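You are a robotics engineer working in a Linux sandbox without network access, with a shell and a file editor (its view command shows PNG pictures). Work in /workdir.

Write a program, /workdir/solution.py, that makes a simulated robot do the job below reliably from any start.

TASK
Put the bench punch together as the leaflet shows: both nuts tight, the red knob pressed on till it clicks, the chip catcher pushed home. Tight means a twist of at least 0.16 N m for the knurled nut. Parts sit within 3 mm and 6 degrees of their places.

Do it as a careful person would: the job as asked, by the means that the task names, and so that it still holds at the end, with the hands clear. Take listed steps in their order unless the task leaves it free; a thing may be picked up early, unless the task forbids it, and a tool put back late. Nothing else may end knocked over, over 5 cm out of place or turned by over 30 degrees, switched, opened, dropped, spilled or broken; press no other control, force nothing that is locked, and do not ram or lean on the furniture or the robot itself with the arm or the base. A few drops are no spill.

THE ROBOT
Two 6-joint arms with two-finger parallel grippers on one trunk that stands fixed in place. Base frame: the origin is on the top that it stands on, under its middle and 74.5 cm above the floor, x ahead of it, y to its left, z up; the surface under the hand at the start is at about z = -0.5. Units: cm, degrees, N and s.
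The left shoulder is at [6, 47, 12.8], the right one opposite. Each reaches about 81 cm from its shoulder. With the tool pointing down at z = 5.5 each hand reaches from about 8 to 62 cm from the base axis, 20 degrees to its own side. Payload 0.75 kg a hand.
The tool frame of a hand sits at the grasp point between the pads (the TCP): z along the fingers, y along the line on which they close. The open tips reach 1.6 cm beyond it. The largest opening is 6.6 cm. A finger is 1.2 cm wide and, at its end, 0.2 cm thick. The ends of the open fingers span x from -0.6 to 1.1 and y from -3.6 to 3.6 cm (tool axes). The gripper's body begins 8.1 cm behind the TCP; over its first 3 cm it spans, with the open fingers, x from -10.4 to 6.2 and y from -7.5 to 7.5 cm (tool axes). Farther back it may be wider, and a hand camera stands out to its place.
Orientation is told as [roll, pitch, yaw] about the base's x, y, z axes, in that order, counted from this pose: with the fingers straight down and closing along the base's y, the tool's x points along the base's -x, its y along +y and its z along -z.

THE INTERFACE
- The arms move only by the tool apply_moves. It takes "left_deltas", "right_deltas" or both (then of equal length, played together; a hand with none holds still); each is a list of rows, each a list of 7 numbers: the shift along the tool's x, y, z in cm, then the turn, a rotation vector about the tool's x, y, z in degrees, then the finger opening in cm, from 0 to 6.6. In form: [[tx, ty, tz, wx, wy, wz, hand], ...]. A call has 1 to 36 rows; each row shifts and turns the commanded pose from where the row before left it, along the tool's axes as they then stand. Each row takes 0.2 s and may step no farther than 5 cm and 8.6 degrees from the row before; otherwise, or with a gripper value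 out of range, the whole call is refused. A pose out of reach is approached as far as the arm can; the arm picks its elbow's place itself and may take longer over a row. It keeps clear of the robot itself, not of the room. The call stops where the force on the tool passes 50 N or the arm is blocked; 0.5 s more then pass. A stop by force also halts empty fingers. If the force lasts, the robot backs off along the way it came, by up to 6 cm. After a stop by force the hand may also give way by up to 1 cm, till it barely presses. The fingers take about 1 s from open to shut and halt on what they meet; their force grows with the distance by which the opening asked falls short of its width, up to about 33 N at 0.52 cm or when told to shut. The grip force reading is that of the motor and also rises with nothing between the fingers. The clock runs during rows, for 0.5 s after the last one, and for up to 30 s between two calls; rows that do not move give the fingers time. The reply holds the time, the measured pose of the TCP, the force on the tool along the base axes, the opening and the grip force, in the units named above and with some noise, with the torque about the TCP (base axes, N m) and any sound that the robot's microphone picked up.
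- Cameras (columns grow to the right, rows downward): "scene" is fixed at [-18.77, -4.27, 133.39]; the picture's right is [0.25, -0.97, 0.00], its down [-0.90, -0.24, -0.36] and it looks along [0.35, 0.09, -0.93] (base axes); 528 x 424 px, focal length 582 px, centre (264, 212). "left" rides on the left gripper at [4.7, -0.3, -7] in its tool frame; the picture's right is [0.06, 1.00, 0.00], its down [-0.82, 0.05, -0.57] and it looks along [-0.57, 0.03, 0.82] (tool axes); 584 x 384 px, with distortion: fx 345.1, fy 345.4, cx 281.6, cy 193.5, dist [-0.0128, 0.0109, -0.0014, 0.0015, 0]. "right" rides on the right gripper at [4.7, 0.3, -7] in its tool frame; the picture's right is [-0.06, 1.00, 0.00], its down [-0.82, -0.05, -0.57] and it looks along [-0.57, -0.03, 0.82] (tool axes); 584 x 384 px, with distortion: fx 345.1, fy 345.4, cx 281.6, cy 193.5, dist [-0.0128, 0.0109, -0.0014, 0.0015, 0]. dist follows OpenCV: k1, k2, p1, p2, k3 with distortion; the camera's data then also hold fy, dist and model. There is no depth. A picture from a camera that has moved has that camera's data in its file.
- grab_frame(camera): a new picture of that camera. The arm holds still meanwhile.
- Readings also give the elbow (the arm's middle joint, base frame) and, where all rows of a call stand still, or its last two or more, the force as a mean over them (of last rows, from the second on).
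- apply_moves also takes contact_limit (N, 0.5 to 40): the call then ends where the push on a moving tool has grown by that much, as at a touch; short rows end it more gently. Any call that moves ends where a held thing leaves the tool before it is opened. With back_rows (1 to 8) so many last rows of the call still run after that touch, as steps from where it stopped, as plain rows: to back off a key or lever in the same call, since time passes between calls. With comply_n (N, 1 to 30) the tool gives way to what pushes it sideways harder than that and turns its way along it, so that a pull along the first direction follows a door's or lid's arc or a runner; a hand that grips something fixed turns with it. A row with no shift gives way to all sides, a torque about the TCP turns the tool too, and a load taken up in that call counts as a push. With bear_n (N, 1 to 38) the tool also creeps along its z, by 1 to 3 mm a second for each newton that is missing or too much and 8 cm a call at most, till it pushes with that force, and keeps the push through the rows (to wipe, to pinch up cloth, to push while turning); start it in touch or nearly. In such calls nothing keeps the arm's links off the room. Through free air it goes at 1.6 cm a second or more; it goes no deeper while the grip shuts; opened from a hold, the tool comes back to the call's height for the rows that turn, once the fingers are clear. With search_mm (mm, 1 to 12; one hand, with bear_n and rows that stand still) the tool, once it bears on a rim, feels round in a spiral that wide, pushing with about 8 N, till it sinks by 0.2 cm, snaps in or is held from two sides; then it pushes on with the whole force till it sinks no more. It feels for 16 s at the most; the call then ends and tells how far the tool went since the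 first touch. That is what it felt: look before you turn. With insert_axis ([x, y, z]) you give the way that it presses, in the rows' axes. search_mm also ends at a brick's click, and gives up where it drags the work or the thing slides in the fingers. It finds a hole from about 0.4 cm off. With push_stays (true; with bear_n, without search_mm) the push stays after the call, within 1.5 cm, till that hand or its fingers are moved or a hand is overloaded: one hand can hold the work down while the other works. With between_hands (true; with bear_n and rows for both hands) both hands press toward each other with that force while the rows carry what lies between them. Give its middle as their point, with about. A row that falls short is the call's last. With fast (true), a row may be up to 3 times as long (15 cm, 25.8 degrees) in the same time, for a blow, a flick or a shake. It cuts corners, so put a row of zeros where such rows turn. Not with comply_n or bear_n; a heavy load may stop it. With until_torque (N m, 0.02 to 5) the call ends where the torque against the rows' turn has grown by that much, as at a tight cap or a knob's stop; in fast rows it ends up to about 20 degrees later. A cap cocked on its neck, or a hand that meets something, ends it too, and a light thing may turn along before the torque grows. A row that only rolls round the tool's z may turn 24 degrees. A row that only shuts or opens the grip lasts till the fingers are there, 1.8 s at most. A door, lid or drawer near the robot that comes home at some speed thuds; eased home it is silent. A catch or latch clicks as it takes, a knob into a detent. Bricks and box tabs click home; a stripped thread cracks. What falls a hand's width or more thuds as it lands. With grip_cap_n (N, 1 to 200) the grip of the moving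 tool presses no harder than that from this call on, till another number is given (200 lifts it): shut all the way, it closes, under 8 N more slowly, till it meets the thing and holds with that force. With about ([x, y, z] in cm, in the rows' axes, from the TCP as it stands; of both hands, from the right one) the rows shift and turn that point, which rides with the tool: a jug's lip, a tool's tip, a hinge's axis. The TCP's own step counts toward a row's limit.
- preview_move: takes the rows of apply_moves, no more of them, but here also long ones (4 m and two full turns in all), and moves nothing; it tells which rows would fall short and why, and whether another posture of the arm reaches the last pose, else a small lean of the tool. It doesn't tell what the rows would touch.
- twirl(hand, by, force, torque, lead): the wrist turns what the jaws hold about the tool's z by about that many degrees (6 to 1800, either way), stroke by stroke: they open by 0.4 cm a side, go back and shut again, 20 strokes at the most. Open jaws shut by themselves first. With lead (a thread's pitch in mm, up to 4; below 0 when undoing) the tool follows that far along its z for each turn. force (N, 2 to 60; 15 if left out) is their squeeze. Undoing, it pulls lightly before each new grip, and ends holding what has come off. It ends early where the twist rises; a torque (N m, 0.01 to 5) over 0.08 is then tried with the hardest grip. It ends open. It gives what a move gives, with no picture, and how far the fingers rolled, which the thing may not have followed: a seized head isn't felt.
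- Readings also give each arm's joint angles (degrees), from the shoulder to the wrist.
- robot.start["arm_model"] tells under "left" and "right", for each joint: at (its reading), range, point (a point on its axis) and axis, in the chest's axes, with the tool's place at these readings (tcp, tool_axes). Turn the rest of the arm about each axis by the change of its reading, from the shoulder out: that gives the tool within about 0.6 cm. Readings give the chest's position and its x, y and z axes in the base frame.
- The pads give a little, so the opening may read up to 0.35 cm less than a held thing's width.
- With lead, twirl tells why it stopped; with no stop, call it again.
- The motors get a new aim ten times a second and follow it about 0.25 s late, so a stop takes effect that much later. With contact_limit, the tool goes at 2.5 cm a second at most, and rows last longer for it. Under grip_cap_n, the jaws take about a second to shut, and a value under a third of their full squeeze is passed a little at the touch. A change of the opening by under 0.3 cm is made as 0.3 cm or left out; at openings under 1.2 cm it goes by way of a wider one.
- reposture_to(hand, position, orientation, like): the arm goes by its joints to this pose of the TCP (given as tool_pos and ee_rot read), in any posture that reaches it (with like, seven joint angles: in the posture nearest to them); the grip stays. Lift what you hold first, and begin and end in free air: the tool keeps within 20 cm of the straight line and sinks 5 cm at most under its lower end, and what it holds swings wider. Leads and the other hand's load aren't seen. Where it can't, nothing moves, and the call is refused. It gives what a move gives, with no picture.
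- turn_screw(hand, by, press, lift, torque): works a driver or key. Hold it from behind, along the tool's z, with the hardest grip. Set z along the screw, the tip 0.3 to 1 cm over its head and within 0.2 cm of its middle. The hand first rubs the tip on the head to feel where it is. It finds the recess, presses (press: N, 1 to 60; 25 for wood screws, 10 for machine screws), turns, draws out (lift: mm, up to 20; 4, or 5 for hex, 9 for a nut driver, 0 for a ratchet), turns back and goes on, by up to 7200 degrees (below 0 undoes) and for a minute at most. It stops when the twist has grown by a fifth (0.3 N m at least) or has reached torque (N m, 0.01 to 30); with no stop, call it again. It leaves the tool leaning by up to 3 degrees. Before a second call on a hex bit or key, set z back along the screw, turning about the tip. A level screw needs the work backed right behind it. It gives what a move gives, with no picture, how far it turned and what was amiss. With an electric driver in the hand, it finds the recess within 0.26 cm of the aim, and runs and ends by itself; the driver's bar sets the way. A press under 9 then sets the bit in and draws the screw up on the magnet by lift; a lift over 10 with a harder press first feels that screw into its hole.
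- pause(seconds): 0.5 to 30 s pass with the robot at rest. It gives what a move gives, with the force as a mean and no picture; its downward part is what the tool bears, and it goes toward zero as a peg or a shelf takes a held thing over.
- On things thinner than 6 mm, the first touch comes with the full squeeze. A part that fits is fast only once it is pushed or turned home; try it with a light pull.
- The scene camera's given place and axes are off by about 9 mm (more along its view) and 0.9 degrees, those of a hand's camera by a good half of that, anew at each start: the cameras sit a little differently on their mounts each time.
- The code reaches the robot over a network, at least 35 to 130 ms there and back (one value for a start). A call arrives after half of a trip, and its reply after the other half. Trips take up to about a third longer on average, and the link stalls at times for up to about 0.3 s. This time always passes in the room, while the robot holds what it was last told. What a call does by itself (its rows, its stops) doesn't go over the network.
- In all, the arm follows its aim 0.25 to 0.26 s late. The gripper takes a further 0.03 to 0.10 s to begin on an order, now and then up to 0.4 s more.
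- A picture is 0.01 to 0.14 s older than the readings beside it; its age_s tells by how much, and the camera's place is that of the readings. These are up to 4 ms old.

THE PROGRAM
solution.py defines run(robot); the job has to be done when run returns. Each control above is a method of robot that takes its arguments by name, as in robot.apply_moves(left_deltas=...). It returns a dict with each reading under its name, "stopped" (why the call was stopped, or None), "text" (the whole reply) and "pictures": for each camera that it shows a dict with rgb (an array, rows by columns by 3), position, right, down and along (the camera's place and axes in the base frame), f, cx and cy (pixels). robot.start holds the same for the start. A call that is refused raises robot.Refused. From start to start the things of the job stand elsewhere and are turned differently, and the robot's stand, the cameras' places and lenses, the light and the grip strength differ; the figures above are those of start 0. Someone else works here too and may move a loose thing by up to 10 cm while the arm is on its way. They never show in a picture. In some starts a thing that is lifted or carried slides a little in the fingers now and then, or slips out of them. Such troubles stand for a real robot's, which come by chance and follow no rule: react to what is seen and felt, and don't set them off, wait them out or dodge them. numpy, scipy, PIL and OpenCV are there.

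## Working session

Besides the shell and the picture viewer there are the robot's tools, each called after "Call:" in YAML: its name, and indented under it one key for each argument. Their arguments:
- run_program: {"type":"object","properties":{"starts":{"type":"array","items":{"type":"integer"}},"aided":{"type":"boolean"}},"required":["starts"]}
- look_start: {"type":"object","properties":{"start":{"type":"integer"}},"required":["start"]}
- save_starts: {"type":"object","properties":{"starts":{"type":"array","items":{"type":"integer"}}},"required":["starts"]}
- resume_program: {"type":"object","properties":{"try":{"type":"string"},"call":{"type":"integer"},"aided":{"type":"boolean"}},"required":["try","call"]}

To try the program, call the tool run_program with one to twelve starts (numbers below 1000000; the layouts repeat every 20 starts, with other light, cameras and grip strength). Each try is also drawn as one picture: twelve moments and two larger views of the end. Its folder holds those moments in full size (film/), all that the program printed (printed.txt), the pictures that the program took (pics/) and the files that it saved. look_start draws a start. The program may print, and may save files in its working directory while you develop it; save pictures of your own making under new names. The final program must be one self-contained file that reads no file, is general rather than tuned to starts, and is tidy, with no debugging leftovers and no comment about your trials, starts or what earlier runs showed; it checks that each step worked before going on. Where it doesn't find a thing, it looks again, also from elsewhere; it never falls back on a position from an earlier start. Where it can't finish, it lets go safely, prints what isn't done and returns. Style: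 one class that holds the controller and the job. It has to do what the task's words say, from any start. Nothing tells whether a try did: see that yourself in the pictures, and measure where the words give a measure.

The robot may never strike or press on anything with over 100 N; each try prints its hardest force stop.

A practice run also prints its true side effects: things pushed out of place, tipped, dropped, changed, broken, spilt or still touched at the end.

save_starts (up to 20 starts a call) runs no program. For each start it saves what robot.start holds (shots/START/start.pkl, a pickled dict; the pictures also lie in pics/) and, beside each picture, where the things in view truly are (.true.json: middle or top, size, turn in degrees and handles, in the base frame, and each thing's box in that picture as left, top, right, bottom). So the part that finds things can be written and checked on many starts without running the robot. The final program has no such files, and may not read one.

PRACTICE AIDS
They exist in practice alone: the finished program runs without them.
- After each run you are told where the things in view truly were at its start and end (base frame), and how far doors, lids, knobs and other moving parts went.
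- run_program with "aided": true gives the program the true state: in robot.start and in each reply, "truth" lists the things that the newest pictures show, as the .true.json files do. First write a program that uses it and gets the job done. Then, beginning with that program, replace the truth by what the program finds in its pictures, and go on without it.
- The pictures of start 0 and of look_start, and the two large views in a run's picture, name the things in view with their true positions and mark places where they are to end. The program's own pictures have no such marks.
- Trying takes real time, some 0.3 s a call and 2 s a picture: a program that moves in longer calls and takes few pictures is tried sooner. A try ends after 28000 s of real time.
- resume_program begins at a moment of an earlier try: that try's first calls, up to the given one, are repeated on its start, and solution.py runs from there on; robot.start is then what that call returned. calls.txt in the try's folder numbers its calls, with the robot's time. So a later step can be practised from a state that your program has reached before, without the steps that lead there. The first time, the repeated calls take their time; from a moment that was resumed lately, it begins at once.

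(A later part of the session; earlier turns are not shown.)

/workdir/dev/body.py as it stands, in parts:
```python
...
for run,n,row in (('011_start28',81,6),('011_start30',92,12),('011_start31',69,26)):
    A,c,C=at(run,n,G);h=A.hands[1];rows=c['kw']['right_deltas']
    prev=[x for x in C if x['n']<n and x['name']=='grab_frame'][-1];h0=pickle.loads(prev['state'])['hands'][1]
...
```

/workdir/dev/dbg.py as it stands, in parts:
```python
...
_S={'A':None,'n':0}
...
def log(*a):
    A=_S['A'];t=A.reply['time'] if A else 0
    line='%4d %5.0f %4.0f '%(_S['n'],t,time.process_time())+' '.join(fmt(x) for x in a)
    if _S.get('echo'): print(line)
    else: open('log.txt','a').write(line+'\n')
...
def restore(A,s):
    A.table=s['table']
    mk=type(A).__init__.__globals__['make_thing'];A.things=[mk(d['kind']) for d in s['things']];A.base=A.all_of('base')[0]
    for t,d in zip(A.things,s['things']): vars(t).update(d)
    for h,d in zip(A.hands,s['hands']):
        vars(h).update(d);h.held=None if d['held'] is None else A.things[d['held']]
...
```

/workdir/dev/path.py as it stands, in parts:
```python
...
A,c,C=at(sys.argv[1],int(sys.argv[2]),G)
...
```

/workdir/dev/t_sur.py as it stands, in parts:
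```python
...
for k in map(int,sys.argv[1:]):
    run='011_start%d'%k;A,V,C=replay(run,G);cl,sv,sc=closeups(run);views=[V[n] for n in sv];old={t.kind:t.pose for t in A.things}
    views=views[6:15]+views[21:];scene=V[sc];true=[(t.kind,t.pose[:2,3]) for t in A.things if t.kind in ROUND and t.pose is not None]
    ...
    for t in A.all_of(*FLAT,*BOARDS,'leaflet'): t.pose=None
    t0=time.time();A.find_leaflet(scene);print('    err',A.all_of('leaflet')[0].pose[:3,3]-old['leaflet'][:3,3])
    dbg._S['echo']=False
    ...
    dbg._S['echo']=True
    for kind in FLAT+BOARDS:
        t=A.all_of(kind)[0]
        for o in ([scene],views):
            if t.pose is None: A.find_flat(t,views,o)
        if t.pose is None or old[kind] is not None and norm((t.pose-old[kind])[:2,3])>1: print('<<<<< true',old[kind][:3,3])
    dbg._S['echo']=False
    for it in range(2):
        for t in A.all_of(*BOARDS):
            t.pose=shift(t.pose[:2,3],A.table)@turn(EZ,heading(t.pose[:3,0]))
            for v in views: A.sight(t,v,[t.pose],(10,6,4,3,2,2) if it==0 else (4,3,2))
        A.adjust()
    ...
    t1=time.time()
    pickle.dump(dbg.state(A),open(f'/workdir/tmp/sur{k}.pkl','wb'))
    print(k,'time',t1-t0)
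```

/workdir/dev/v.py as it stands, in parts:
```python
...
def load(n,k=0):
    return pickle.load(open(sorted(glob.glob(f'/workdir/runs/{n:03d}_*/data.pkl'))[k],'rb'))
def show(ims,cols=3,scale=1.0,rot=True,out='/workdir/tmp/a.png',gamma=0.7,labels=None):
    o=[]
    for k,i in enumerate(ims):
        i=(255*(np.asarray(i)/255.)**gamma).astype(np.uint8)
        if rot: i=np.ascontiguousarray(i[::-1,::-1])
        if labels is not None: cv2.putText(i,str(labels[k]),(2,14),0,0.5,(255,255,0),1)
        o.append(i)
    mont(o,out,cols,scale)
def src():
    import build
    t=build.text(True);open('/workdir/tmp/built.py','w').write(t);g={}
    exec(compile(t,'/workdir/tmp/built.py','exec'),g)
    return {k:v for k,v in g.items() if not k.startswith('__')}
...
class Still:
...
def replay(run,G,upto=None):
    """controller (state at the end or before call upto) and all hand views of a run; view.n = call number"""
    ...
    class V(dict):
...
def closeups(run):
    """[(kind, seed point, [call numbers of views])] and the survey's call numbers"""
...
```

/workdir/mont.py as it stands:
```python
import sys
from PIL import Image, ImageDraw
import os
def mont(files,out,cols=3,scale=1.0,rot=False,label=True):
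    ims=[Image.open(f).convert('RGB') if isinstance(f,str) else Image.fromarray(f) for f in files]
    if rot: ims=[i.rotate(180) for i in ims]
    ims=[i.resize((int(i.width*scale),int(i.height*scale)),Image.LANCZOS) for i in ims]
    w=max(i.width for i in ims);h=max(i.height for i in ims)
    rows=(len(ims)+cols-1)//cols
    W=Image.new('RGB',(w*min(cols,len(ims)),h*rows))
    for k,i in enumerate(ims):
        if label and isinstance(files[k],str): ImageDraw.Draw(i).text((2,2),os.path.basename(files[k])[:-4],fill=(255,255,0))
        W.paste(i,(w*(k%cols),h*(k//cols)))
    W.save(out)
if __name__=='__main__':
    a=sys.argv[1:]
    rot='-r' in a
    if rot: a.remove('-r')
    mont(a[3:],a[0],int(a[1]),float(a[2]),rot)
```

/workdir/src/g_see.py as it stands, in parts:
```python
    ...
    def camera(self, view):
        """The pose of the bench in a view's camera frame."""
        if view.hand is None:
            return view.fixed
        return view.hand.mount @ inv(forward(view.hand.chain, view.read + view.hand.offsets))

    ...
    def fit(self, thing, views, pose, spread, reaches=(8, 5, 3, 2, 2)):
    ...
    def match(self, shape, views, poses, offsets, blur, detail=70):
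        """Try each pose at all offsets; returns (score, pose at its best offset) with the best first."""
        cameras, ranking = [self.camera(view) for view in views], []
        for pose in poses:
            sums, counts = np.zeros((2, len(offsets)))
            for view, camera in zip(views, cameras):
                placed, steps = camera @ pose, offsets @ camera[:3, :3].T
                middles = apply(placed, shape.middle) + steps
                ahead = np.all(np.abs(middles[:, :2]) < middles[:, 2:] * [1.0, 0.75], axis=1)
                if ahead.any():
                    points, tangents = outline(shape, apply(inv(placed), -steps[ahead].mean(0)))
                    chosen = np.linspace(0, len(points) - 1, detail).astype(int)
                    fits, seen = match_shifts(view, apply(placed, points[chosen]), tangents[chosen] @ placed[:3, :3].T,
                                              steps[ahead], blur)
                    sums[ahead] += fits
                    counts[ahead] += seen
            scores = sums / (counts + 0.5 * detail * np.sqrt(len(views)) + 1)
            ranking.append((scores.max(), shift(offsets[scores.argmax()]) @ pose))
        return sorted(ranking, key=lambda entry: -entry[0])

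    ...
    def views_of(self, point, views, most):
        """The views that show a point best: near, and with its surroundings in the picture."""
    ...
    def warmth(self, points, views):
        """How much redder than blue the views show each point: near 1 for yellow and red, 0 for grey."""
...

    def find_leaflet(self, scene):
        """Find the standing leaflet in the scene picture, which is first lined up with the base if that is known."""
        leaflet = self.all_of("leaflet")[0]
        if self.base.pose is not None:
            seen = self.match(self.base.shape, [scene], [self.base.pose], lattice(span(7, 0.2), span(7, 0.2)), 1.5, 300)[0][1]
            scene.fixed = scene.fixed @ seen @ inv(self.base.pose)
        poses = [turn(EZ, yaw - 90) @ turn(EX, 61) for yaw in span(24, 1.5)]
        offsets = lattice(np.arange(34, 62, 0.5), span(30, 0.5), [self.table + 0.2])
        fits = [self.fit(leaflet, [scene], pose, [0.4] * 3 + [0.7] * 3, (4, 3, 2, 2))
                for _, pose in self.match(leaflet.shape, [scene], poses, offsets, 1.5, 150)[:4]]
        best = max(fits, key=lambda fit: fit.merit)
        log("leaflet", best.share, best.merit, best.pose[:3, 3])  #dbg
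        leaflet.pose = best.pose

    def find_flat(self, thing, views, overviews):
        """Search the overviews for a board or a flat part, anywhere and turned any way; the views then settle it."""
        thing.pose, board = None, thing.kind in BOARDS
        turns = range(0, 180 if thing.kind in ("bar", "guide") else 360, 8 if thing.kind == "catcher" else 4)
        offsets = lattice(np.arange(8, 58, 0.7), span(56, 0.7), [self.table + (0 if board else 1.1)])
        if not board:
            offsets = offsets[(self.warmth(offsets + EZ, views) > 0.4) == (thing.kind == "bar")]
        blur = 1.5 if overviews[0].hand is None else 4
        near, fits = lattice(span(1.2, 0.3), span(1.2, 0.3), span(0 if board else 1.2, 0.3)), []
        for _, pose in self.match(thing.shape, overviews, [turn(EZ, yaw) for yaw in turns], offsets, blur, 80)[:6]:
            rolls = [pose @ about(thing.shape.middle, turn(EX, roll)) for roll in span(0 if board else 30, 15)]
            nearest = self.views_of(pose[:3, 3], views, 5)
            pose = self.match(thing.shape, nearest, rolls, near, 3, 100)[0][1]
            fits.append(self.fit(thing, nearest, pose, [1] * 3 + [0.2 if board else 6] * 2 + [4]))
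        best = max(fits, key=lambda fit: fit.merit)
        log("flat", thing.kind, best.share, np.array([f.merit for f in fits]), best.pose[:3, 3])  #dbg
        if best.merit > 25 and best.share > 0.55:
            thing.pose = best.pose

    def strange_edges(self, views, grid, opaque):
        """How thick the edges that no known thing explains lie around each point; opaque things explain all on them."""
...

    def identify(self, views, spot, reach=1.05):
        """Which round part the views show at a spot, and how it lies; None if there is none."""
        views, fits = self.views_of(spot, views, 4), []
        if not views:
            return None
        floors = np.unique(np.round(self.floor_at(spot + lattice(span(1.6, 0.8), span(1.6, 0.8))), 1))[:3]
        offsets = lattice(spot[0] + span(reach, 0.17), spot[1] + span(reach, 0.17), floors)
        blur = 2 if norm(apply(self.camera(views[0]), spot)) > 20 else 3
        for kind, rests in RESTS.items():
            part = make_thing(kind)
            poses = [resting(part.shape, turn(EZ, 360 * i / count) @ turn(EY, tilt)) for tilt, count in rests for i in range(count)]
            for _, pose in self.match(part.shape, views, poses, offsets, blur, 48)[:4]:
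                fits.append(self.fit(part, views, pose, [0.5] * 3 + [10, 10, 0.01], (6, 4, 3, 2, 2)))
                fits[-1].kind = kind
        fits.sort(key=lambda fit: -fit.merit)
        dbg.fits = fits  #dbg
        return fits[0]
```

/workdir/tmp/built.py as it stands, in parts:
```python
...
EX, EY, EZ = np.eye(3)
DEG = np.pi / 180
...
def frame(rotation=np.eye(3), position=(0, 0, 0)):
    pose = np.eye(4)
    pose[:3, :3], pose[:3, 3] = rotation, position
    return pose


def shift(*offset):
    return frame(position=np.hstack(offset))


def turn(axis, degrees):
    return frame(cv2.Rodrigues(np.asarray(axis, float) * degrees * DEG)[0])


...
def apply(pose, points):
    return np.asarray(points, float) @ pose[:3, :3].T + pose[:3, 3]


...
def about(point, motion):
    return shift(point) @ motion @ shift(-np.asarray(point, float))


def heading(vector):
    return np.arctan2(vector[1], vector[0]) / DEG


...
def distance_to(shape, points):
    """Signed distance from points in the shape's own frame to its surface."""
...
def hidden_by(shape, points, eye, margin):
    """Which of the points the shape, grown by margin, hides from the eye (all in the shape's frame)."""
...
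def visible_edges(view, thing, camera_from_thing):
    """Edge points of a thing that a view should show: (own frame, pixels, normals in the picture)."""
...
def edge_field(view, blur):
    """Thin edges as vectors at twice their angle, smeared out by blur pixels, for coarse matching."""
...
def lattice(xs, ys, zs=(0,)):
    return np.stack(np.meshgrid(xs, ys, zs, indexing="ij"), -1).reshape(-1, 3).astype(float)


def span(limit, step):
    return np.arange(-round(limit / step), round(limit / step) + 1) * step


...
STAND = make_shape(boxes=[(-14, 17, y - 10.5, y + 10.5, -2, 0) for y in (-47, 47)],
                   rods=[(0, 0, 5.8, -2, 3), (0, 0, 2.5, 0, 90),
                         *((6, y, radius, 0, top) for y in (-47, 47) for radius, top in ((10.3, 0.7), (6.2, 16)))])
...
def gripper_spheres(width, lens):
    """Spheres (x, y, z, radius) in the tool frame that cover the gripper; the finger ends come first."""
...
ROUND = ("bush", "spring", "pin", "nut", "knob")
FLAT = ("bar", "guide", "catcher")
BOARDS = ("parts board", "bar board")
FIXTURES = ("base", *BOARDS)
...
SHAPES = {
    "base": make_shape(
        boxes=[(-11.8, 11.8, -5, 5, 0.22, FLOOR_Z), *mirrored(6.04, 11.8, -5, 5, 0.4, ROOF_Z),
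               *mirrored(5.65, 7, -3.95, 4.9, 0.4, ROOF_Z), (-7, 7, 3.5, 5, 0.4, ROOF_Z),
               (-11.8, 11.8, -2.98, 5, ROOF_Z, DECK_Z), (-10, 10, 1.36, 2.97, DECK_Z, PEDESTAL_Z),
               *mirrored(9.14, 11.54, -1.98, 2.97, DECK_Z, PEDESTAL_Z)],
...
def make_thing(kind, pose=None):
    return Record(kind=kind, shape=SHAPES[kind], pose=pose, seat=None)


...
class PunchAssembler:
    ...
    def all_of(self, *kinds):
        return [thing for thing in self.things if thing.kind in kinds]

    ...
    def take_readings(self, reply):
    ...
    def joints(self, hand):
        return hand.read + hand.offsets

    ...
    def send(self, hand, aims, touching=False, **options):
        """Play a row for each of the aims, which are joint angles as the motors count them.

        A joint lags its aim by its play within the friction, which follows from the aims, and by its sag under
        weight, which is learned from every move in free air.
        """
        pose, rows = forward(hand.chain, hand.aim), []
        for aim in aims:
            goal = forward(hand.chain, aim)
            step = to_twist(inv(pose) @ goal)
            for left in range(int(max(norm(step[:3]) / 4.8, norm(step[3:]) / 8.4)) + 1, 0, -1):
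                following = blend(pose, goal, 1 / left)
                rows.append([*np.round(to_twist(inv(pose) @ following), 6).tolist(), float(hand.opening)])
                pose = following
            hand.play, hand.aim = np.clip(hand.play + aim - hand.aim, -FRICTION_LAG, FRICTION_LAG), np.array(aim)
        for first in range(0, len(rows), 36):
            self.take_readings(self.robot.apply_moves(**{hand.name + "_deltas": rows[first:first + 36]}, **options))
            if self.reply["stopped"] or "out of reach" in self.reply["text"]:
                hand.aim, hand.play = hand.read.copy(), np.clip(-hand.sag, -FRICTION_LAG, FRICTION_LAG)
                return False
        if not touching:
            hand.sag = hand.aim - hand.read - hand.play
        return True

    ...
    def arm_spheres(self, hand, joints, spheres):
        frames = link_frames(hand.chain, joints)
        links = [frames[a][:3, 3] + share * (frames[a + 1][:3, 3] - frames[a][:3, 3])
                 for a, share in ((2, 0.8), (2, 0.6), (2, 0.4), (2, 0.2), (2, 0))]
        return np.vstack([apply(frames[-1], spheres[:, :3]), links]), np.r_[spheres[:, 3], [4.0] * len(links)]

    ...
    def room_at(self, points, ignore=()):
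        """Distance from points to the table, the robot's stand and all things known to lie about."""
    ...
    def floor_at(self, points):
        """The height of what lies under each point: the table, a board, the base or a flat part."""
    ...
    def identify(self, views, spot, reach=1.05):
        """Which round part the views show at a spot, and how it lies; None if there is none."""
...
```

View /workdir/tmp/a.png

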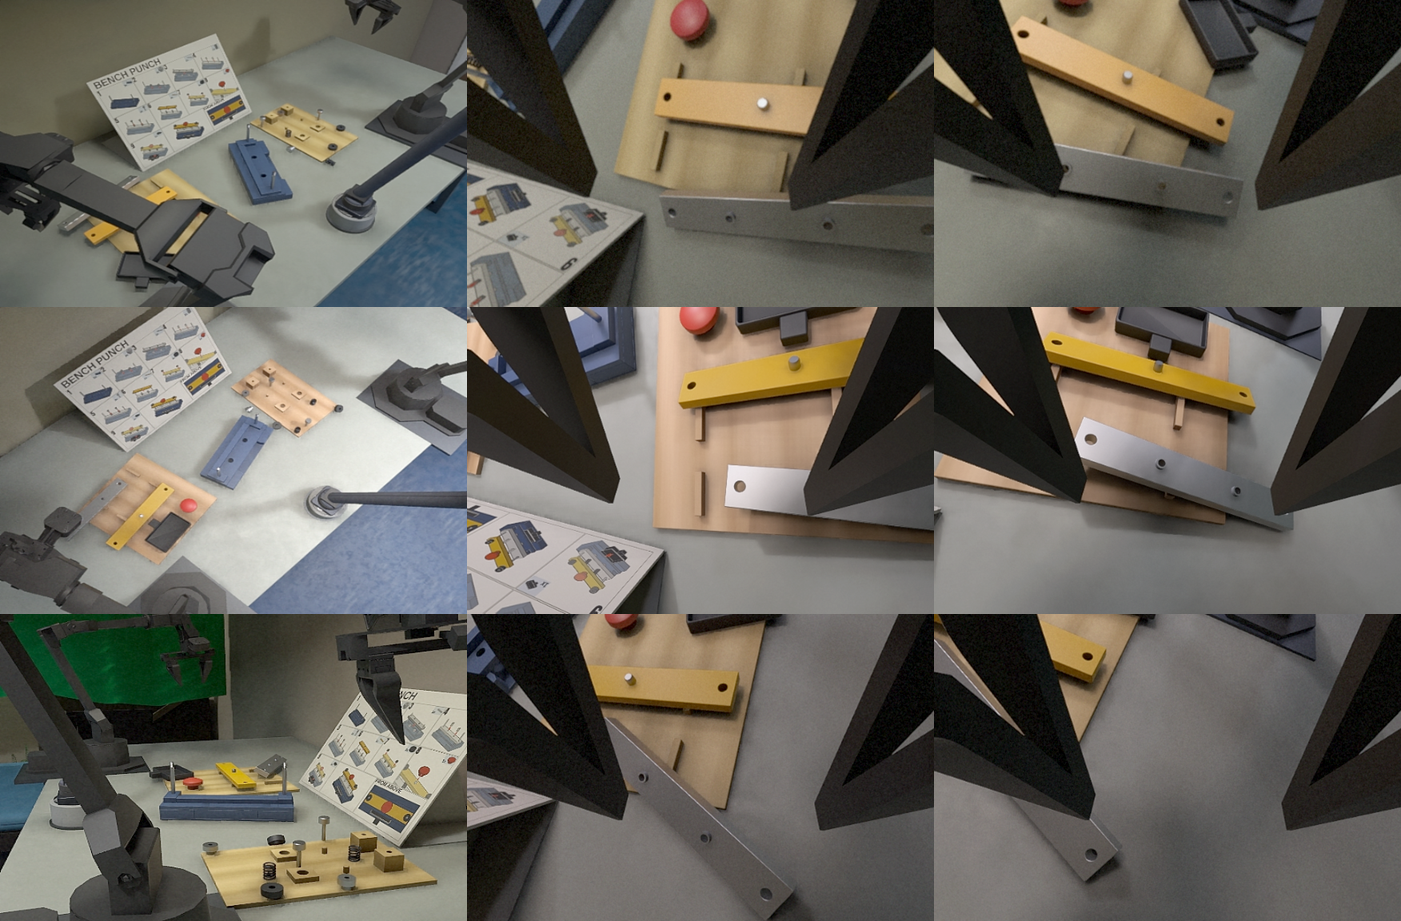

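```bash
cd /workdir && python3 - <<'E'
s=open('src/g_see.py').read()
old=s[s.index("    def find_flat"):s.index("    def identify")]
new='''    def strange_edges(self, view, opaque):
        """For each pixel: direction and strength of edges that no known thing explains, and whether the bench shows."""
        camera, view.blockers = self.camera(view), []
        known = [thing for thing in self.things if thing.pose is not None]
        rows, columns = np.indices(view.free.shape)[:, 2::4, 2::4]
        rays = np.c_[columns.ravel(), rows.ravel(), np.ones(rows.size)] @ inv(view.lens).T * 90
        clear = np.ones(len(rays), np.uint8)
        for thing in [Record(kind="stand", shape=STAND, pose=np.eye(4))] + known:
            if thing.kind in ("stand", "leaflet", *opaque):
                back = inv(camera @ thing.pose)
                clear[hidden_by(thing.shape, apply(back, rays), back[:3, 3], 1.5 if thing.kind == "leaflet" else 0.35)] = 0
        free = view.free * cv2.resize(clear.reshape(rows.shape), view.free.shape[::-1])
        edges = np.float32(edge_field(view, 0)) * free[..., None]
        for thing in known:
            for pixel in visible_edges(view, thing, camera @ thing.pose)[1]:
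                cv2.circle(edges, np.round(pixel).astype(int).tolist(), 5, (0, 0), -1)
        strength = cv2.GaussianBlur((edges ** 2).sum(2), (0, 0), 5) / 800
        return np.dstack([cv2.GaussianBlur(edges, (0, 0), 5) * 12, strength - np.median(strength) * free, free])

    def overviews(self, views, heights, opaque=("base", *FLAT, *ROUND)):
        """The strange edges of all views merged as if seen from far above, once for each height over the table."""
        downward = frame(np.c_[-EY, -EX, -EZ], [30, 0, 1000 + self.table])
        lens, totals = np.array([[4000, 0, 240], [0, 4000, 128], [0, 0, 1.0]]), np.zeros((len(heights), 256, 480, 4))
        for view in views:
            edges, link = self.strange_edges(view, opaque), self.camera(view) @ downward
            edges[..., :2] = edges[..., :2] @ turn(EZ, 2 * heading([link[0, 0] + link[1, 1], link[1, 0] - link[0, 1]]))[:2, :2]
            for total, height in zip(totals, heights):
                warp = view.lens @ (link[:3, :3] @ inv(lens) * (1000 - height) + np.outer(link[:3, 3], EZ))
                total += cv2.warpPerspective(edges, warp, (480, 256), flags=cv2.WARP_INVERSE_MAP)
        rows, columns = np.indices((256, 480)).reshape(2, -1)
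        points = apply(downward, np.c_[columns, rows, np.ones(len(rows))] @ inv(lens).T * 1000)
        return [Record(hand=None, fixed=inv(downward), lens=lens, points=points,
                       fields={1: np.int16(np.dstack([mean[..., :2], mean[..., 3] > 0]))},
                       density=cv2.GaussianBlur(mean[..., 2], (0, 0), 2.2).ravel())
                for mean in totals / (totals[..., 3:] + 0.7)]

    def settle_flat(self, thing, views, pose):
        """The best fit of a board or a flat part near a pose; a part may lean on something."""
        free, views = thing.kind in FLAT, self.views_of(pose[:3, 3], views, 6)
        offsets = lattice(span(2.4, 0.3), span(1.2, 0.3), span(1.2 * free, 0.3)) @ pose[:3, :3].T
        poses = [pose @ about(thing.shape.middle, turn(EX, roll) @ turn(EY, pitch))
                 for roll in span(30 * free, 10) for pitch in span(4 * free, 4)]
        return max((self.fit(thing, views, pose, [1] * 3 + [0.2 + 6 * free] * 2 + [4])
                    for _, pose in self.match(thing.shape, views, poses, offsets, 3, 100)[:3]), key=lambda fit: fit.merit)

    def find_flat(self, thing, views):
        """Search the views for a board or a flat part, anywhere and turned any way."""
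        thing.pose, top, ranking, fits = None, np.median(thing.shape.boxes[:1 + 3 * (thing.kind == "catcher"), 2, 1]), [], []
        lifts = np.array([0.0] if thing.kind in BOARDS else [0, 0.8, 1.7])
        turns = [turn(EZ, yaw) for yaw in range(0, 180 if thing.kind in ("bar", "guide") else 360, 3)]
        offsets = lattice(np.arange(8, 58, 0.7), span(56, 0.7), [self.table])
        if thing.kind in FLAT:
            offsets = offsets[(self.warmth(offsets + 2 * EZ, views) > 0.4) == (thing.kind == "bar")]
        for lift, overview in zip(lifts, self.overviews(views, lifts + top)):
            ranking += self.match(thing.shape, [overview], turns, offsets + lift * EZ, 1, 80)
        while ranking and len(fits) < 6:
            _, pose = max(ranking, key=lambda entry: entry[0])
            ranking = [entry for entry in ranking if norm((entry[1] - pose)[:2] * [10, 0, 0, 1]) > 1.5]
            fits.append(self.settle_flat(thing, views, pose))
        best = max(fits, key=lambda fit: fit.merit)
        log("flat", thing.kind, best.share, np.array([f.merit for f in fits]), best.pose[:3, 3])  #dbg
        if best.merit > 20:
            thing.pose = best.pose

'''
s=s.replace(old,new);open('src/g_see.py','w').write(s)
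s=open('dev/t_sur.py').read()
s=s.replace("for kind in FLAT+BOARDS","for kind in ('parts board','bar','catcher','bar board','guide')").replace('''        for o in ([scene],views):
            if t.pose is None: A.find_flat(t,views,o)
''','''        A.find_flat(t,views)
''').replace("        for t in A.all_of(*BOARDS):\n","        for t in A.all_of(*BOARDS):\n            if t.pose is None: continue\n")
open('dev/t_sur.py','w').write(s)
E
cd dev; export OPENBLAS_NUM_THREADS=1; (python3 t_sur.py 20 21 22 23 24 > /tmp/o1.txt 2>&1 & python3 t_sur.py 25 28 29 30 31 > /tmp/o2.txt 2>&1; wait); cat /tmp/o1.txt /tmp/o2.txt | grep -v "leaflet\|err" | cut -c1-150 | sed 's/^   0     0//; s/\.[0-9][0-9] / /3g'
```

```text
    5 flat parts board 0.79 [259.86 8 -143 -178 -90 -74.45] [35 -20 -0.40]
    8 flat bar 0.73 [99.15 -12 -68 -59 -51 -16.03] [38 34 1.53]
   14 flat catcher 0.73 [112.84 96 -16 -20 110 -24.69] [27 45 0.37]
   16 flat bar board 0.66 [76.49 36 -23 -48 -118 -110.83] [36 34 -0.34]
   21 flat guide 0.74 [1.79 -4 -34 -6 -7 55.25] [46 35 1.52]
sightings ['basl5'] 24
20 time 20.586246490478516
   26 flat parts board 0.80 [366.12 13 -0 -0 -9 -0.00] [28 -23 -1.35]
   28 flat bar 0.77 [124.74 -2 -15 8 -5 -33.33] [36 33 0.62]
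   34 flat catcher 0.72 [-27.59 104 -0 67 17 39.69] [22 41 -0.31]
   37 flat bar board 0.67 [84.00 16 -78 -49 13 -21.54] [32 29 -1.28]
   41 flat guide 0.72 [11.37 4 -0 61 -8 16.85] [45 35 -0.04]
sightings ['basl22', 'basl16', 'basl16', 'basr5', 'barl5', 'barl7'] 29
21 time 19.896700859069824
   46 flat parts board 0.78 [365.33 -6 -44 -48 -94 -132.41] [32 -22 -0.20]
   49 flat bar 0.90 [184.15 -4 67 186 -25 -76.36] [32 34 1.42]
   56 flat catcher 0.70 [146.61 97 33 105 86 130.26] [24 33 0.54]
   59 flat bar board 0.79 [107.97 58 -95 -71 -43 -24.87] [33 31 -0.21]
   63 flat guide 0.76 [-0.00 62 28 -0 -7 -14.03] [43 41 1.37]
sightings ['basr6', 'basr8', 'parr6'] 26
22 time 21.331894874572754
   67 flat parts board 0.83 [268.86 -0 -5 -0 -0 -0.00] [31 -28 -1.17]
   70 flat bar 0.90 [128.82 -0 -7 -13 2 -35.22] [35 24 0.70]
   76 flat catcher 0.75 [179.63 -0 -0 134 102 -0.00] [25 31 -0.24]
   78 flat bar board 0.73 [105.93 59 -23 -18 -5 -10.25] [33 24 -1.11]
   83 flat guide 0.86 [32.38 21 50 12 17 -4.54] [47 28 -0.61]
sightings [] 27
23 time 20.06447124481201
   88 flat parts board 0.86 [434.65 1 -161 -170 -98 -206.09] [30 -32 -0.31]
   91 flat bar 0.60 [71.88 -8 -28 -32 -31 -42.02] [33 19 2.09]
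   99 flat catcher 0.56 [76.73 56 69 -2 2 -8.60] [20 27 0.94]
  101 flat bar board 0.49 [34.93 12 23 -18 4 -48.42] [31 19 -0.20]
  106 flat guide 0.48 [20.10 20 0 1 -10 -2.03] [3 56 -0.65]
<<<<< true [45.802 27.11  -0.312]
sightings ['basl5', 'barl5', 'barl7'] 22
24 time 22.694385528564453
    5 flat parts board 0.81 [382.66 11 -112 -227 -212 -245.14] [27 -28 -0.23]
    8 flat bar 0.65 [91.14 23 44 -46 -60 -50.21] [33 22 1.73]
   14 flat catcher 0.60 [-0.00 75 77 40 111 -35.17] [20 33 0.50]
   17 flat bar board 0.64 [61.78 89 -86 -78 -107 -16.66] [30 22 -0.12]
   21 flat guide 0.63 [95.04 -22 -25 -22 -18 -5.85] [40 21 1.80]
sightings ['basr9', 'barl6', 'barr6'] 31
25 time 21.211360931396484
   26 flat parts board 0.82 [376.60 43 -171 -0 -247 -60.02] [22 -27 -0.64]
   29 flat bar 0.78 [155.34 -35 65 -65 -0 -56.55] [30 23 1.31]
   35 flat catcher 0.68 [128.80 172 172 125 -0 -0.00] [19 30 0.21]
   38 flat bar board 0.67 [95.82 147 -79 -59 -6 -38.20] [28 23 -0.57]
   42 flat guide 0.65 [-0.00 89 88 -0 -59 -0.00] [39 30 1.14]
sightings ['basl12', 'basr6'] 25
28 time 20.560189485549927
   47 flat parts board 0.70 [196.81 -202 -99 -31 -44 -198.18] [33 -26 -1.18]
   50 flat bar 0.79 [121.02 56 120 -37 -11 -62.10] [34 25 0.94]
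   56 flat catcher 0.54 [56.35 52 51 47 5 22.55] [21 27 -1.69]
<<<<< true [23.695 26.881 -0.286]
   59 flat bar board 0.64 [47.55 76 -0 86 -10 -102.83] [32 25 -0.90]
   63 flat guide 0.70 [86.10 -6 -3 -10 -9 -3.17] [42 25 1.01]
sightings ['basr11', 'basr9'] 25
29 time 20.93799901008606
   69 flat parts board 0.86 [240.19 29 -57 -214 -173 -0.00] [36 -27 -0.09]
   71 flat bar 0.80 [126.42 -0 12 -7 -49 -2.33] [36 24 1.53]
   78 flat catcher 0.69 [129.98 102 37 6 35 13.40] [21 31 0.69]
   81 flat bar board 0.75 [94.61 40 -33 -29 -0 -0.00] [34 24 -0.29]
   86 flat guide 0.50 [36.41 15 36 26 47 10.44] [53 3 1.40]
<<<<< true [48.736 31.461 -0.38 ]
sightings [] 25
30 time 22.104262351989746
   91 flat parts board 0.52 [105.30 -131 -126 -122 -53 -22.68] [25 -28 -0.71]
   95 flat bar 0.85 [157.93 157 -38 -78 -81 -77.51] [26 23 1.05]
  102 flat catcher 0.72 [180.52 88 -53 -78 167 -0.00] [15 30 0.00]
  105 flat bar board 0.62 [-9.09 19 122 -11 3 -86.60] [24 23 -0.79]
  111 flat guide 0.82 [-3.66 169 -53 -52 -18 -28.62] [34 23 0.93]
sightings ['basl5', 'basl5', 'basr6'] 26
31 time 24.662891149520874
```

```bash
cd /workdir/dev; cat > t.py <<'E'
from v import *
import dbg
G=src();globals().update(G);ims=[]
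for k in (24,29,30,31):
    run='011_start%d'%k;A,V,C=replay(run,G);cl,sv,sc=closeups(run);views=[V[n] for n in sv[6:15]+sv[21:]]
    dbg.restore(A,pickle.load(open(f'/workdir/tmp/sur{k}.pkl','rb')))
    for t in A.all_of('guide','catcher'): t.pose=None
    o=A.overviews(views,[2.2])[0];f=np.float32(o.fields[1])
    im=np.dstack([np.arctan2(f[...,1],f[...,0])/DEG%360/2,f[...,2]*255,np.clip(norm(f[...,:2],axis=2)*4+40*(1-f[...,2]),0,255)])
    ims.append(cv2.cvtColor(np.uint8(im),cv2.COLOR_HSV2RGB))
show(ims,2,1.5,rot=False,gamma=1)
E
python3 t.py
```

```text
(no output)
```

View /workdir/tmp/a.png

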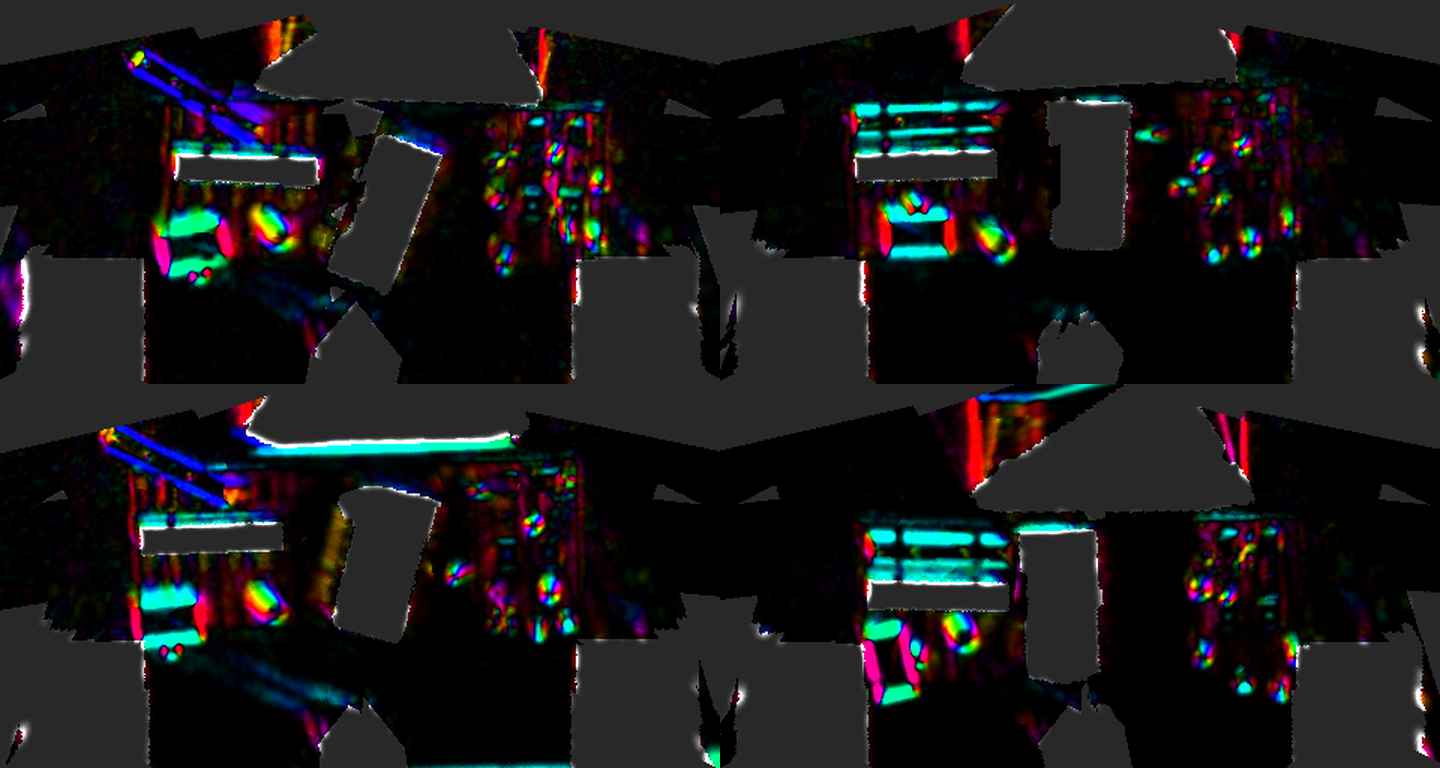

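```bash
cd /workdir && python3 - <<'E'
s=open('src/g_see.py').read()
s=s.replace("fields={1: np.int16(np.dstack([mean[..., :2], mean[..., 3] > 0]))}","fields={1: np.int16(np.dstack([2 * mean[..., :2] * (mean[..., 3:] > 0), np.ones((256, 480))]))}")
old=s[s.index("    def find_leaflet"):s.index("    def strange_edges")]
new='''    def find_leaflet(self, views):
        """Find the standing leaflet: anywhere behind the work at first, and later near where it was seen."""
        leaflet = self.all_of("leaflet")[0]
        first = leaflet.pose is None
        guess = shift(48, 0, self.table + 0.2) @ turn(EZ, -90) @ turn(EX, 61) if first else leaflet.pose
        poses = [about(guess[:3, 3], turn(EZ, yaw)) @ guess for yaw in span(24 if first else 4, 1)]
        offsets = lattice(span(14 if first else 5, 0.4), span(30 if first else 5, 0.4), [self.table + 0.2 - guess[2, 3]])
        best = max((self.fit(leaflet, views, pose, [0.1] * 3 + [0.5] * 3, (4, 3, 2, 2))
                    for _, pose in self.match(leaflet.shape, views, poses, offsets, 1.5 if first else 3, 150)[:4]),
                   key=lambda fit: fit.merit)
        log("leaflet", best.share, best.merit, best.pose[:3, 3])  #dbg
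        if best.merit > 10:
            leaflet.pose = best.pose

'''
s=s.replace(old,new)
s=s.replace("ahead = np.all(np.abs(middles[:, :2]) < middles[:, 2:] * [1.0, 0.75], axis=1)","ahead = np.all(np.abs(middles[:, :2]) < middles[:, 2:] * [0.85, 0.6] + norm(shape.high - shape.middle), axis=1)")
s=s.replace('''        best = max(fits, key=lambda fit: fit.merit)
        log("flat"''','''            fits[-1].merit *= fits[-1].pose[2, 3] > self.table - 0.4
        best = max(fits, key=lambda fit: fit.merit)
        log("flat"''')
open('src/g_see.py','w').write(s)
s=open('dev/t_sur.py').read()
s=s.replace("A.find_leaflet(scene);","A.find_leaflet([scene]);print('    err',A.all_of('leaflet')[0].pose[:3,3]-old['leaflet'][:3,3]);A.find_leaflet([V[n] for n in sv[:6]+sv[15:21]]);")
open('dev/t_sur.py','w').write(s)
E
cd dev; export OPENBLAS_NUM_THREADS=1; (python3 t_sur.py 20 21 22 23 24 > /tmp/o1.txt 2>&1 & python3 t_sur.py 25 28 29 30 31 > /tmp/o2.txt 2>&1; wait); cat /tmp/o1.txt /tmp/o2.txt | grep -v "parts board\|sightings" | cut -c1-150 | sed 's/^   0     0 *[0-9]*//; s/\.[0-9][0-9] / /3g'
```

```text
 leaflet 0.94 112.09 [54 19 -0.06]
    err [1.613 2.215 0.224]
 leaflet 0.97 138.43 [53 17 -0.09]
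    err [ 0.281 -0.197  0.19 ]
 flat bar 0.73 [97.95 -9 -49 -66 -56 -0.00] [38 34 1.53]
 flat catcher 0.73 [112.84 96 109 103 6 -3.40] [27 45 0.37]
 flat bar board 0.66 [36.08 76 -23 -48 -0 -110.83] [36 34 -0.34]
 flat guide 0.74 [54.61 53 -31 -34 -0 -27.47] [46 35 1.50]
20 time 22.9034526348114
 leaflet 0.92 113.22 [49 -0 -0.83]
    err [ 1.634 -0.353 -0.002]
 leaflet 0.99 167.58 [47 -0 -0.55]
    err [ 0.134 -0.071  0.277]
 flat bar 0.77 [124.74 0 124 -22 -22 -23.22] [36 33 0.62]
 flat catcher 0.72 [103.69 -25 67 -3 105 18.55] [22 41 -0.29]
 flat bar board 0.67 [84.00 7 -46 -72 -0 -0.00] [32 29 -1.28]
 flat guide 0.72 [60.85 58 -8 -34 -24 -19.51] [45 35 -0.04]
21 time 22.131953954696655
 leaflet 1.00 120.12 [51 0 -0.06]
    err [ 0.694 -0.706 -0.057]
 leaflet 0.98 165.88 [50 1 0.26]
    err [0.152 0.113 0.26 ]
 flat bar 0.90 [184.15 -25 185 186 -58 -40.55] [32 34 1.42]
 flat catcher 0.70 [146.61 96 127 94 130 43.05] [24 33 0.54]
 flat bar board 0.79 [107.97 58 -71 -98 -85 -46.33] [33 31 -0.21]
 flat guide 0.76 [62.07 -0 -2 -0 -12 -0.00] [43 41 1.37]
22 time 23.58441710472107
 leaflet 0.75 76.75 [47 -5 -0.74]
    err [-0.08  -0.805 -0.041]
 leaflet 0.97 218.54 [48 -4 -0.49]
    err [0.178 0.263 0.211]
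 flat bar 0.90 [128.82 -9 -37 -35 2 -31.75] [35 24 0.70]
 flat catcher 0.72 [185.77 125 88 29 15 -28.22] [25 31 -0.25]
 flat bar board 0.72 [103.77 58 -23 8 -42 -0.00] [33 24 -1.11]
 flat guide 0.86 [50.47 -13 -6 -22 -2 -18.49] [47 28 -0.61]
23 time 23.206604480743408
 leaflet 0.71 47.14 [46 -6 -0.14]
    err [ 0.562  2.039 -0.028]
 leaflet 0.87 134.82 [46 -8 0.15]
    err [0.251 0.386 0.266]
 flat bar 0.60 [73.38 -36 -28 -49 -31 -47.38] [33 19 2.03]
 flat catcher 0.58 [85.86 56 -2 59 39 -8.40] [20 27 0.90]
 flat bar board 0.48 [32.13 12 23 -77 -89 -75.46] [31 19 -0.20]
 flat guide 0.65 [19.46 -0 -17 -12 -0 -0.00] [46 27 1.25]
<<<<< true [45.802 27.11  -0.312]
24 time 23.179232835769653
 leaflet 0.82 90.65 [46 -5 0.05]
    err [1.251 0.765 0.172]
 leaflet 0.97 149.67 [45 -6 0.11]
    err [ 0.019 -0.151  0.241]
 flat bar 0.65 [91.14 -0 -72 -0 -0 -77.20] [33 22 1.73]
 flat catcher 0.57 [77.09 61 86 40 -0 -19.23] [20 33 0.47]
 flat bar board 0.64 [60.66 89 -0 -122 -108 -131.48] [30 22 -0.12]
 flat guide 0.63 [95.04 90 -31 -103 -81 -66.20] [40 21 1.80]
25 time 24.460224866867065
 leaflet 0.95 120.26 [43 -5 -0.60]
    err [ 3.695  0.024 -0.086]
 leaflet 1.00 207.30 [39 -5 -0.27]
    err [0.098 0.075 0.24 ]
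 flat bar 0.78 [155.34 9 -29 -85 81 -56.55] [30 23 1.31]
 flat catcher 0.68 [125.98 173 59 -15 -63 -61.58] [19 30 0.22]
 flat bar board 0.74 [91.39 170 -136 -42 -135 -117.80] [28 23 -0.59]
 flat guide 0.65 [88.45 89 -14 -32 -13 -36.01] [39 30 1.14]
28 time 24.904746770858765
 leaflet 1.00 121.60 [51 -5 -0.90]
    err [ 2.177 -1.608 -0.015]
 leaflet 0.91 216.90 [49 -3 -0.64]
    err [ 0.184 -0.195  0.242]
 flat bar 0.79 [121.02 13 26 10 -54 -65.88] [34 25 0.94]
 flat catcher 0.57 [72.04 0 38 43 30 13.10] [23 26 -0.17]
 flat bar board 0.65 [47.37 79 2 -5 -77 -92.48] [32 25 -0.91]
 flat guide 0.70 [86.47 -10 -75 -25 -0 -74.39] [42 25 1.01]
29 time 24.013616800308228
 leaflet 0.54 24.50 [55 -17 -0.31]
    err [  3.839 -13.442  -0.131]
 leaflet 0.78 129.92 [52 -15 0.06]
    err [  0.335 -11.138   0.24 ]
 flat bar 0.80 [126.42 -58 -40 -0 -46 -9.79] [36 24 1.53]
 flat catcher 0.66 [104.10 102 18 35 37 47.65] [21 31 0.66]
 flat bar board 0.76 [95.26 41 -56 3 -50 -112.74] [34 24 -0.29]
 flat guide 0.74 [65.14 61 21 29 -2 5.25] [48 31 0.49]
30 time 23.38758873939514
 leaflet 0.96 68.84 [42 -3 -0.93]
    err [ 0.332  1.578 -0.141]
 leaflet 0.98 241.04 [42 -5 -0.57]
    err [ 0.111 -0.062  0.222]
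 flat bar 0.85 [157.93 -63 -81 -63 -89 -66.71] [26 23 1.05]
 flat catcher 0.72 [180.52 133 0 -44 -25 167.12] [15 30 0.00]
 flat bar board 0.62 [79.23 121 17 3 -92 -108.74] [24 23 -0.79]
 flat guide 0.82 [169.81 8 -1 -57 -9 -82.43] [34 23 0.93]
31 time 24.67151188850403
```

```bash
cd /workdir && python3 - <<'E'
s=open('src/g_see.py').read()
old=s[s.index("    def find_leaflet"):s.index("    def strange_edges")]
new='''    def find_leaflet(self, views):
        """Find the leaflet that stands behind the work, so that the arms keep clear of it."""
        leaflet = self.all_of("leaflet")[0]
        poses = [turn(EZ, yaw - 90) @ turn(EX, 61) for yaw in span(30, 2)]
        offsets = lattice(np.arange(32, 66, 0.6), span(36, 0.6), [self.table + 0.4])
        best = max((self.fit(leaflet, views, pose, [0.5] * 3 + [1] * 3)
                    for _, pose in self.match(leaflet.shape, views, poses, offsets, 4, 150)[:5]), key=lambda fit: fit.merit)
        log("leaflet", best.share, best.merit, best.pose[:3, 3])  #dbg
        if best.merit > 10:
            leaflet.pose = best.pose

'''
s=s.replace(old,new).replace("best.merit > 20","best.merit > 10")
open('src/g_see.py','w').write(s)
E
cd dev; cat path.py; cat > t.py <<'E'
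from v import *
import dbg,time
G=src();globals().update(G);ims=[]
for k in (20,21,22,23,24,25,28,29,30,31):
    run='011_start%d'%k;A,V,C=replay(run,G);cl,sv,sc=closeups(run)
    L=A.all_of('leaflet')[0];old=L.pose;A.things=[A.base,L];L.pose=None;t=time.time()
    A.find_leaflet([V[n] for n in sv[:6]]);print(k,L.pose[:3,3]-old[:3,3],'%.1fs'%(time.time()-t),end=' ')
    out={}
    for c in C[1:sv[-1]]:
        if c['name']!='apply_moves': continue
        A.take_readings(c['reply']);h=A.hands['right_deltas' in c['kw']]
        P,r=A.arm_spheres(h,A.joints(h),gripper_spheres(6.6,inv(h.mount)[:3,3]))
        ph=sum(c['n']>sv[i] for i in (5,14,20));out[ph]=min(out.get(ph,99),(distance_to(L.shape,apply(inv(L.pose),P))-r).min())
    print(np.array(list(out.values())).round(1))
E
python3 t.py
```

```text
from v import *
G=src();globals().update(G)
A,c,C=at(sys.argv[1],int(sys.argv[2]),G)
side=[k for k in c['kw'] if 'deltas' in k][0].split('_')[0];h=A.hands[side=='right']
P=forward(h.chain,h.read);path=[]
for r in c['kw'][side+'_deltas']:
    P=P@from_twist(r[:6]);path.append(inverse(h.chain,P)+h.offsets)
R=A.clearances(h,path,h.width,A.load_of(h));S=gripper_spheres(h.width,inv(h.mount)[:3,3])
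for q,r in zip(path,R):
    i=r.argmin();print(q.round(0),'%.2f'%r.min(),i,S[i] if i<len(S) else '',apply(inv(A.base.pose)@forward(h.chain,q),S[min(i,len(S)-1),:3]).round(1))
print(c['reply']['text'][:0],c['reply'][side+'_joint angles'],c['reply']['time'])
   0     0    3 leaflet 0.98 51.03 [52.95 16.97 -0.03]
20 [ 0.199 -0.255  0.252] 2.5s [14.1  9.9 12.5 19.9]
   0     0    6 leaflet 1.00 87.78 [47.51 -0.50 -0.49]
21 [ 0.082 -0.221  0.333] 2.4s [12.5 10.7 11.3  8.9]
   0     0    8 leaflet 0.97 82.81 [50.71 1.48 0.33]
22 [0.077 0.026 0.336] 2.5s [13.6 11.2 12.8 11.9]
   0     0   11 leaflet 1.00 115.92 [48.11 -4.23 -0.44]
23 [0.164 0.296 0.257] 2.6s [ 9.6 10.5  9.3  6.7]
   0     0   13 leaflet 0.83 62.02 [46.07 -8.07 0.21]
24 [0.216 0.379 0.321] 2.4s [11.4 11.9 10.7  3.6]
   0     0   15 leaflet 0.99 83.73 [45.46 -6.69 0.15]
25 [-0.032 -0.149  0.275] 2.4s [12.8 11.5 11.5  3. ]
   0     0   18 leaflet 1.00 111.30 [39.81 -5.35 -0.16]
28 [ 0.021 -0.044  0.351] 2.3s [ 8.7  2.6  6.3 -0.9]
   0     0   20 leaflet 0.99 124.20 [49.56 -3.79 -0.63]
29 [ 0.188 -0.194  0.261] 2.5s [ 7.8 10.7  9.3  9.7]
   0     0   23 leaflet 0.99 84.70 [52.13 -4.32 0.09]
30 [ 0.046 -0.113  0.273] 2.6s [11.2 14.1 12.3 10.9]
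   0     0   25 leaflet 1.00 154.28 [42.03 -5.43 -0.57]
31 [ 0.109 -0.069  0.225] 2.4s [7.6 6.8 7.6 3.4]
```

```bash
cd /workdir/dev; cat moved.py; ls ../runs/011_start20; cat > t_gat.py <<'E'
from v import *
import dbg,time,json
G=src();globals().update(G);ims=[]
for k in map(int,sys.argv[1:]):
    run='011_start%d'%k;A,V,C=replay(run,G);cl,sv,sc=closeups(run);views=[V[n] for n in sv[6:15]+sv[21:]]
    true=[(t.kind,t.pose[:2,3]) for t in A.things if t.kind in ROUND and t.pose is not None]
    dbg.restore(A,pickle.load(open(f'/workdir/tmp/sur{k}.pkl','rb')));dbg._S['echo']=False
    A.find_leaflet([V[n] for n in sv[:6]])
    for t in A.all_of(*FLAT):
        if t.pose is None: A.find_flat(t,views)
    t0=time.time();O=A.overviews(views,(.8,1.8,3.));P=O[0].points;D=np.max([o.density for o in O],0)
    D[(P[:,0]<3)|(A.room_at(P+3*EZ,A.all_of(*FIXTURES,*FLAT))<2.9)]=0
    ims.append(np.dstack([np.uint8(np.clip(D.reshape(256,480)*3,0,255))]*3));out=[]
    for i in range(15):
        s=P[D.argmax()];s=s*[1,1,0]+EZ*(A.floor_at(s[None])[0]+1);f=A.identify(views,s);w=D.max();D[norm((P-s)[:,:2],axis=1)<2]=0
        if f is None: continue
        ok=f.merit>10;m=apply(f.pose,SHAPES[f.kind].middle);d,kind=min((norm(p-m[:2]),kk) for kk,p in true)
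        out.append('%.0f:%s%.0f/%.2f%s'%(w,f.kind if ok else '-',f.merit,f.share,'' if not ok or (d<2 and kind==f.kind) else '(%s %.0f)'%(kind,d)))
        if ok: A.things.append(make_thing(f.kind,f.pose));D[cdist(P[:,:2],apply(f.pose,SHAPES[f.kind].points[::8])[:,:2]).min(1)<1.3]=0
    print(k,'%.0fs'%(time.time()-t0),' '.join(out))
if len(sys.argv)>2 and sys.argv[1]=='20': show(ims[:4],2,1.2,rot=False,gamma=1)
E
export OPENBLAS_NUM_THREADS=1; (python3 t_gat.py 20 21 22 23 24 > /tmp/o1.txt 2>&1 & python3 t_gat.py 25 28 29 30 31 > /tmp/o2.txt 2>&1; wait); cat /tmp/o1.txt /tmp/o2.txt
```

```text
"""print truth changes over a run"""
import sys,dbg,numpy as np
C=dbg.calls('/workdir/runs/'+sys.argv[1]);last={}
for c in C:
    for t in c['reply'].get('truth') or []:
        k=dbg.KIND[t['name']]
        if len(sys.argv)>2 and k not in sys.argv[2:]: continue
        p=np.array(t['centre'])
        if all(np.abs(p-o).max()>.25 for o in last.get(k,[])):
            print(c['n'],k,t['centre'],t['yaw'],t['tilt']);last.setdefault(k,[]).append(p)
calls.pkl
calls.txt
film
film.png
log.txt
pics
printed.txt
solution.py
20 15s 2:spring18/0.74 2:spring13/0.68 1:nut33/0.90 1:bush31/0.92 1:pin27/0.80 1:pin39/0.89 1:bush31/0.90 1:knob32/0.81 1:-1/0.43 1:-6/0.66 1:-4/0.63 1:-2/0.46 1:-7/0.73 1:-1/0.43 1:nut29/0.81
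21 21s 2:spring23/0.77 2:spring25/0.79 1:-10/0.52 1:-4/0.46 1:nut33/0.88 1:-4/0.50 1:knob35/0.83 1:-6/0.50 1:-1/0.52 1:-1/0.42 1:-2/0.43 1:nut31/0.89 1:-3/0.56 1:pin29/0.85 1:-6/0.56
22 21s 2:spring24/0.83 2:bush31/0.85 1:spring21/0.84 1:knob17/0.61 1:pin29/0.85 1:nut34/0.89 1:pin39/0.88 1:nut26/0.74 1:-3/0.48 1:--4/0.33 1:-3/0.45 1:-2/0.44 1:bush30/0.92 1:-7/0.62 1:--0/0.38
23 21s 2:spring21/0.84 2:knob30/0.86 1:nut34/0.90 1:bush29/0.90 1:-6/0.52 1:pin10/0.58(knob 26) 1:-6/0.49 1:bush31/0.89 1:-9/0.57 1:-3/0.46 1:spring23/0.78 1:-4/0.49 1:-7/0.52 1:-3/0.44 1:-5/0.48
24 20s 2:spring25/0.83 2:-2/0.45 2:spring19/0.79 2:-7/0.49 1:-5/0.47 1:knob28/0.74 1:-8/0.58 1:spring12/0.60(spring 2) 1:nut34/0.89 1:-3/0.49 1:-7/0.75 1:-2/1.00 1:bush28/0.89 1:-4/0.49 1:-1/0.42
25 21s 2:spring26/0.80 2:bush36/0.88 2:spring30/0.86 2:nut36/0.93 2:nut37/0.83 1:bush33/0.93 1:-3/0.44 1:-6/0.47 1:-7/0.50 1:nut11/0.57(knob 25) 1:-5/0.51 1:-6/0.83 1:-3/0.46 1:-8/0.54 1:knob11/0.54
28 21s 2:spring18/0.68 1:bush24/0.94 1:pin28/0.82(pin 3) 1:-8/0.55 1:bush29/0.92 1:nut18/0.84 1:pin31/0.81 1:nut19/0.65(knob 26) 1:knob43/0.94 1:nut23/0.89 1:-3/0.46 1:-5/0.50 1:-6/0.54 1:spring20/0.72 1:-6/0.48
29 21s 2:spring20/0.71 2:spring21/0.77 1:bush27/0.87 1:pin31/0.80(pin 3) 1:knob34/0.92 1:-1/1.00 1:nut14/0.61 1:-8/0.53 1:pin30/0.78 1:nut31/0.85 1:-4/0.52 1:-2/0.52 1:bush28/0.87 1:--1/0.36 1:-2/0.44
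30 20s 2:spring26/0.80 2:bush35/0.84 2:knob14/0.59 1:-2/0.81 1:nut36/0.95 1:spring14/0.64(knob 24) 1:nut34/0.83 1:bush29/0.88 1:-2/0.44 1:spring19/0.79 1:-4/0.47 1:-1/0.42 1:-6/0.72 1:pin30/0.82 1:-10/0.60
31 21s 2:pin21/0.66(spring 1) 2:spring30/0.86 2:spring13/0.70 2:-2/0.43 2:-4/0.45 2:nut15/0.67(knob 22) 2:-5/0.51 2:-4/0.66 1:-6/0.66 1:-2/0.44 1:-2/0.43 1:-7/0.53 1:-3/0.46 1:-5/0.72 1:-0/0.40
```

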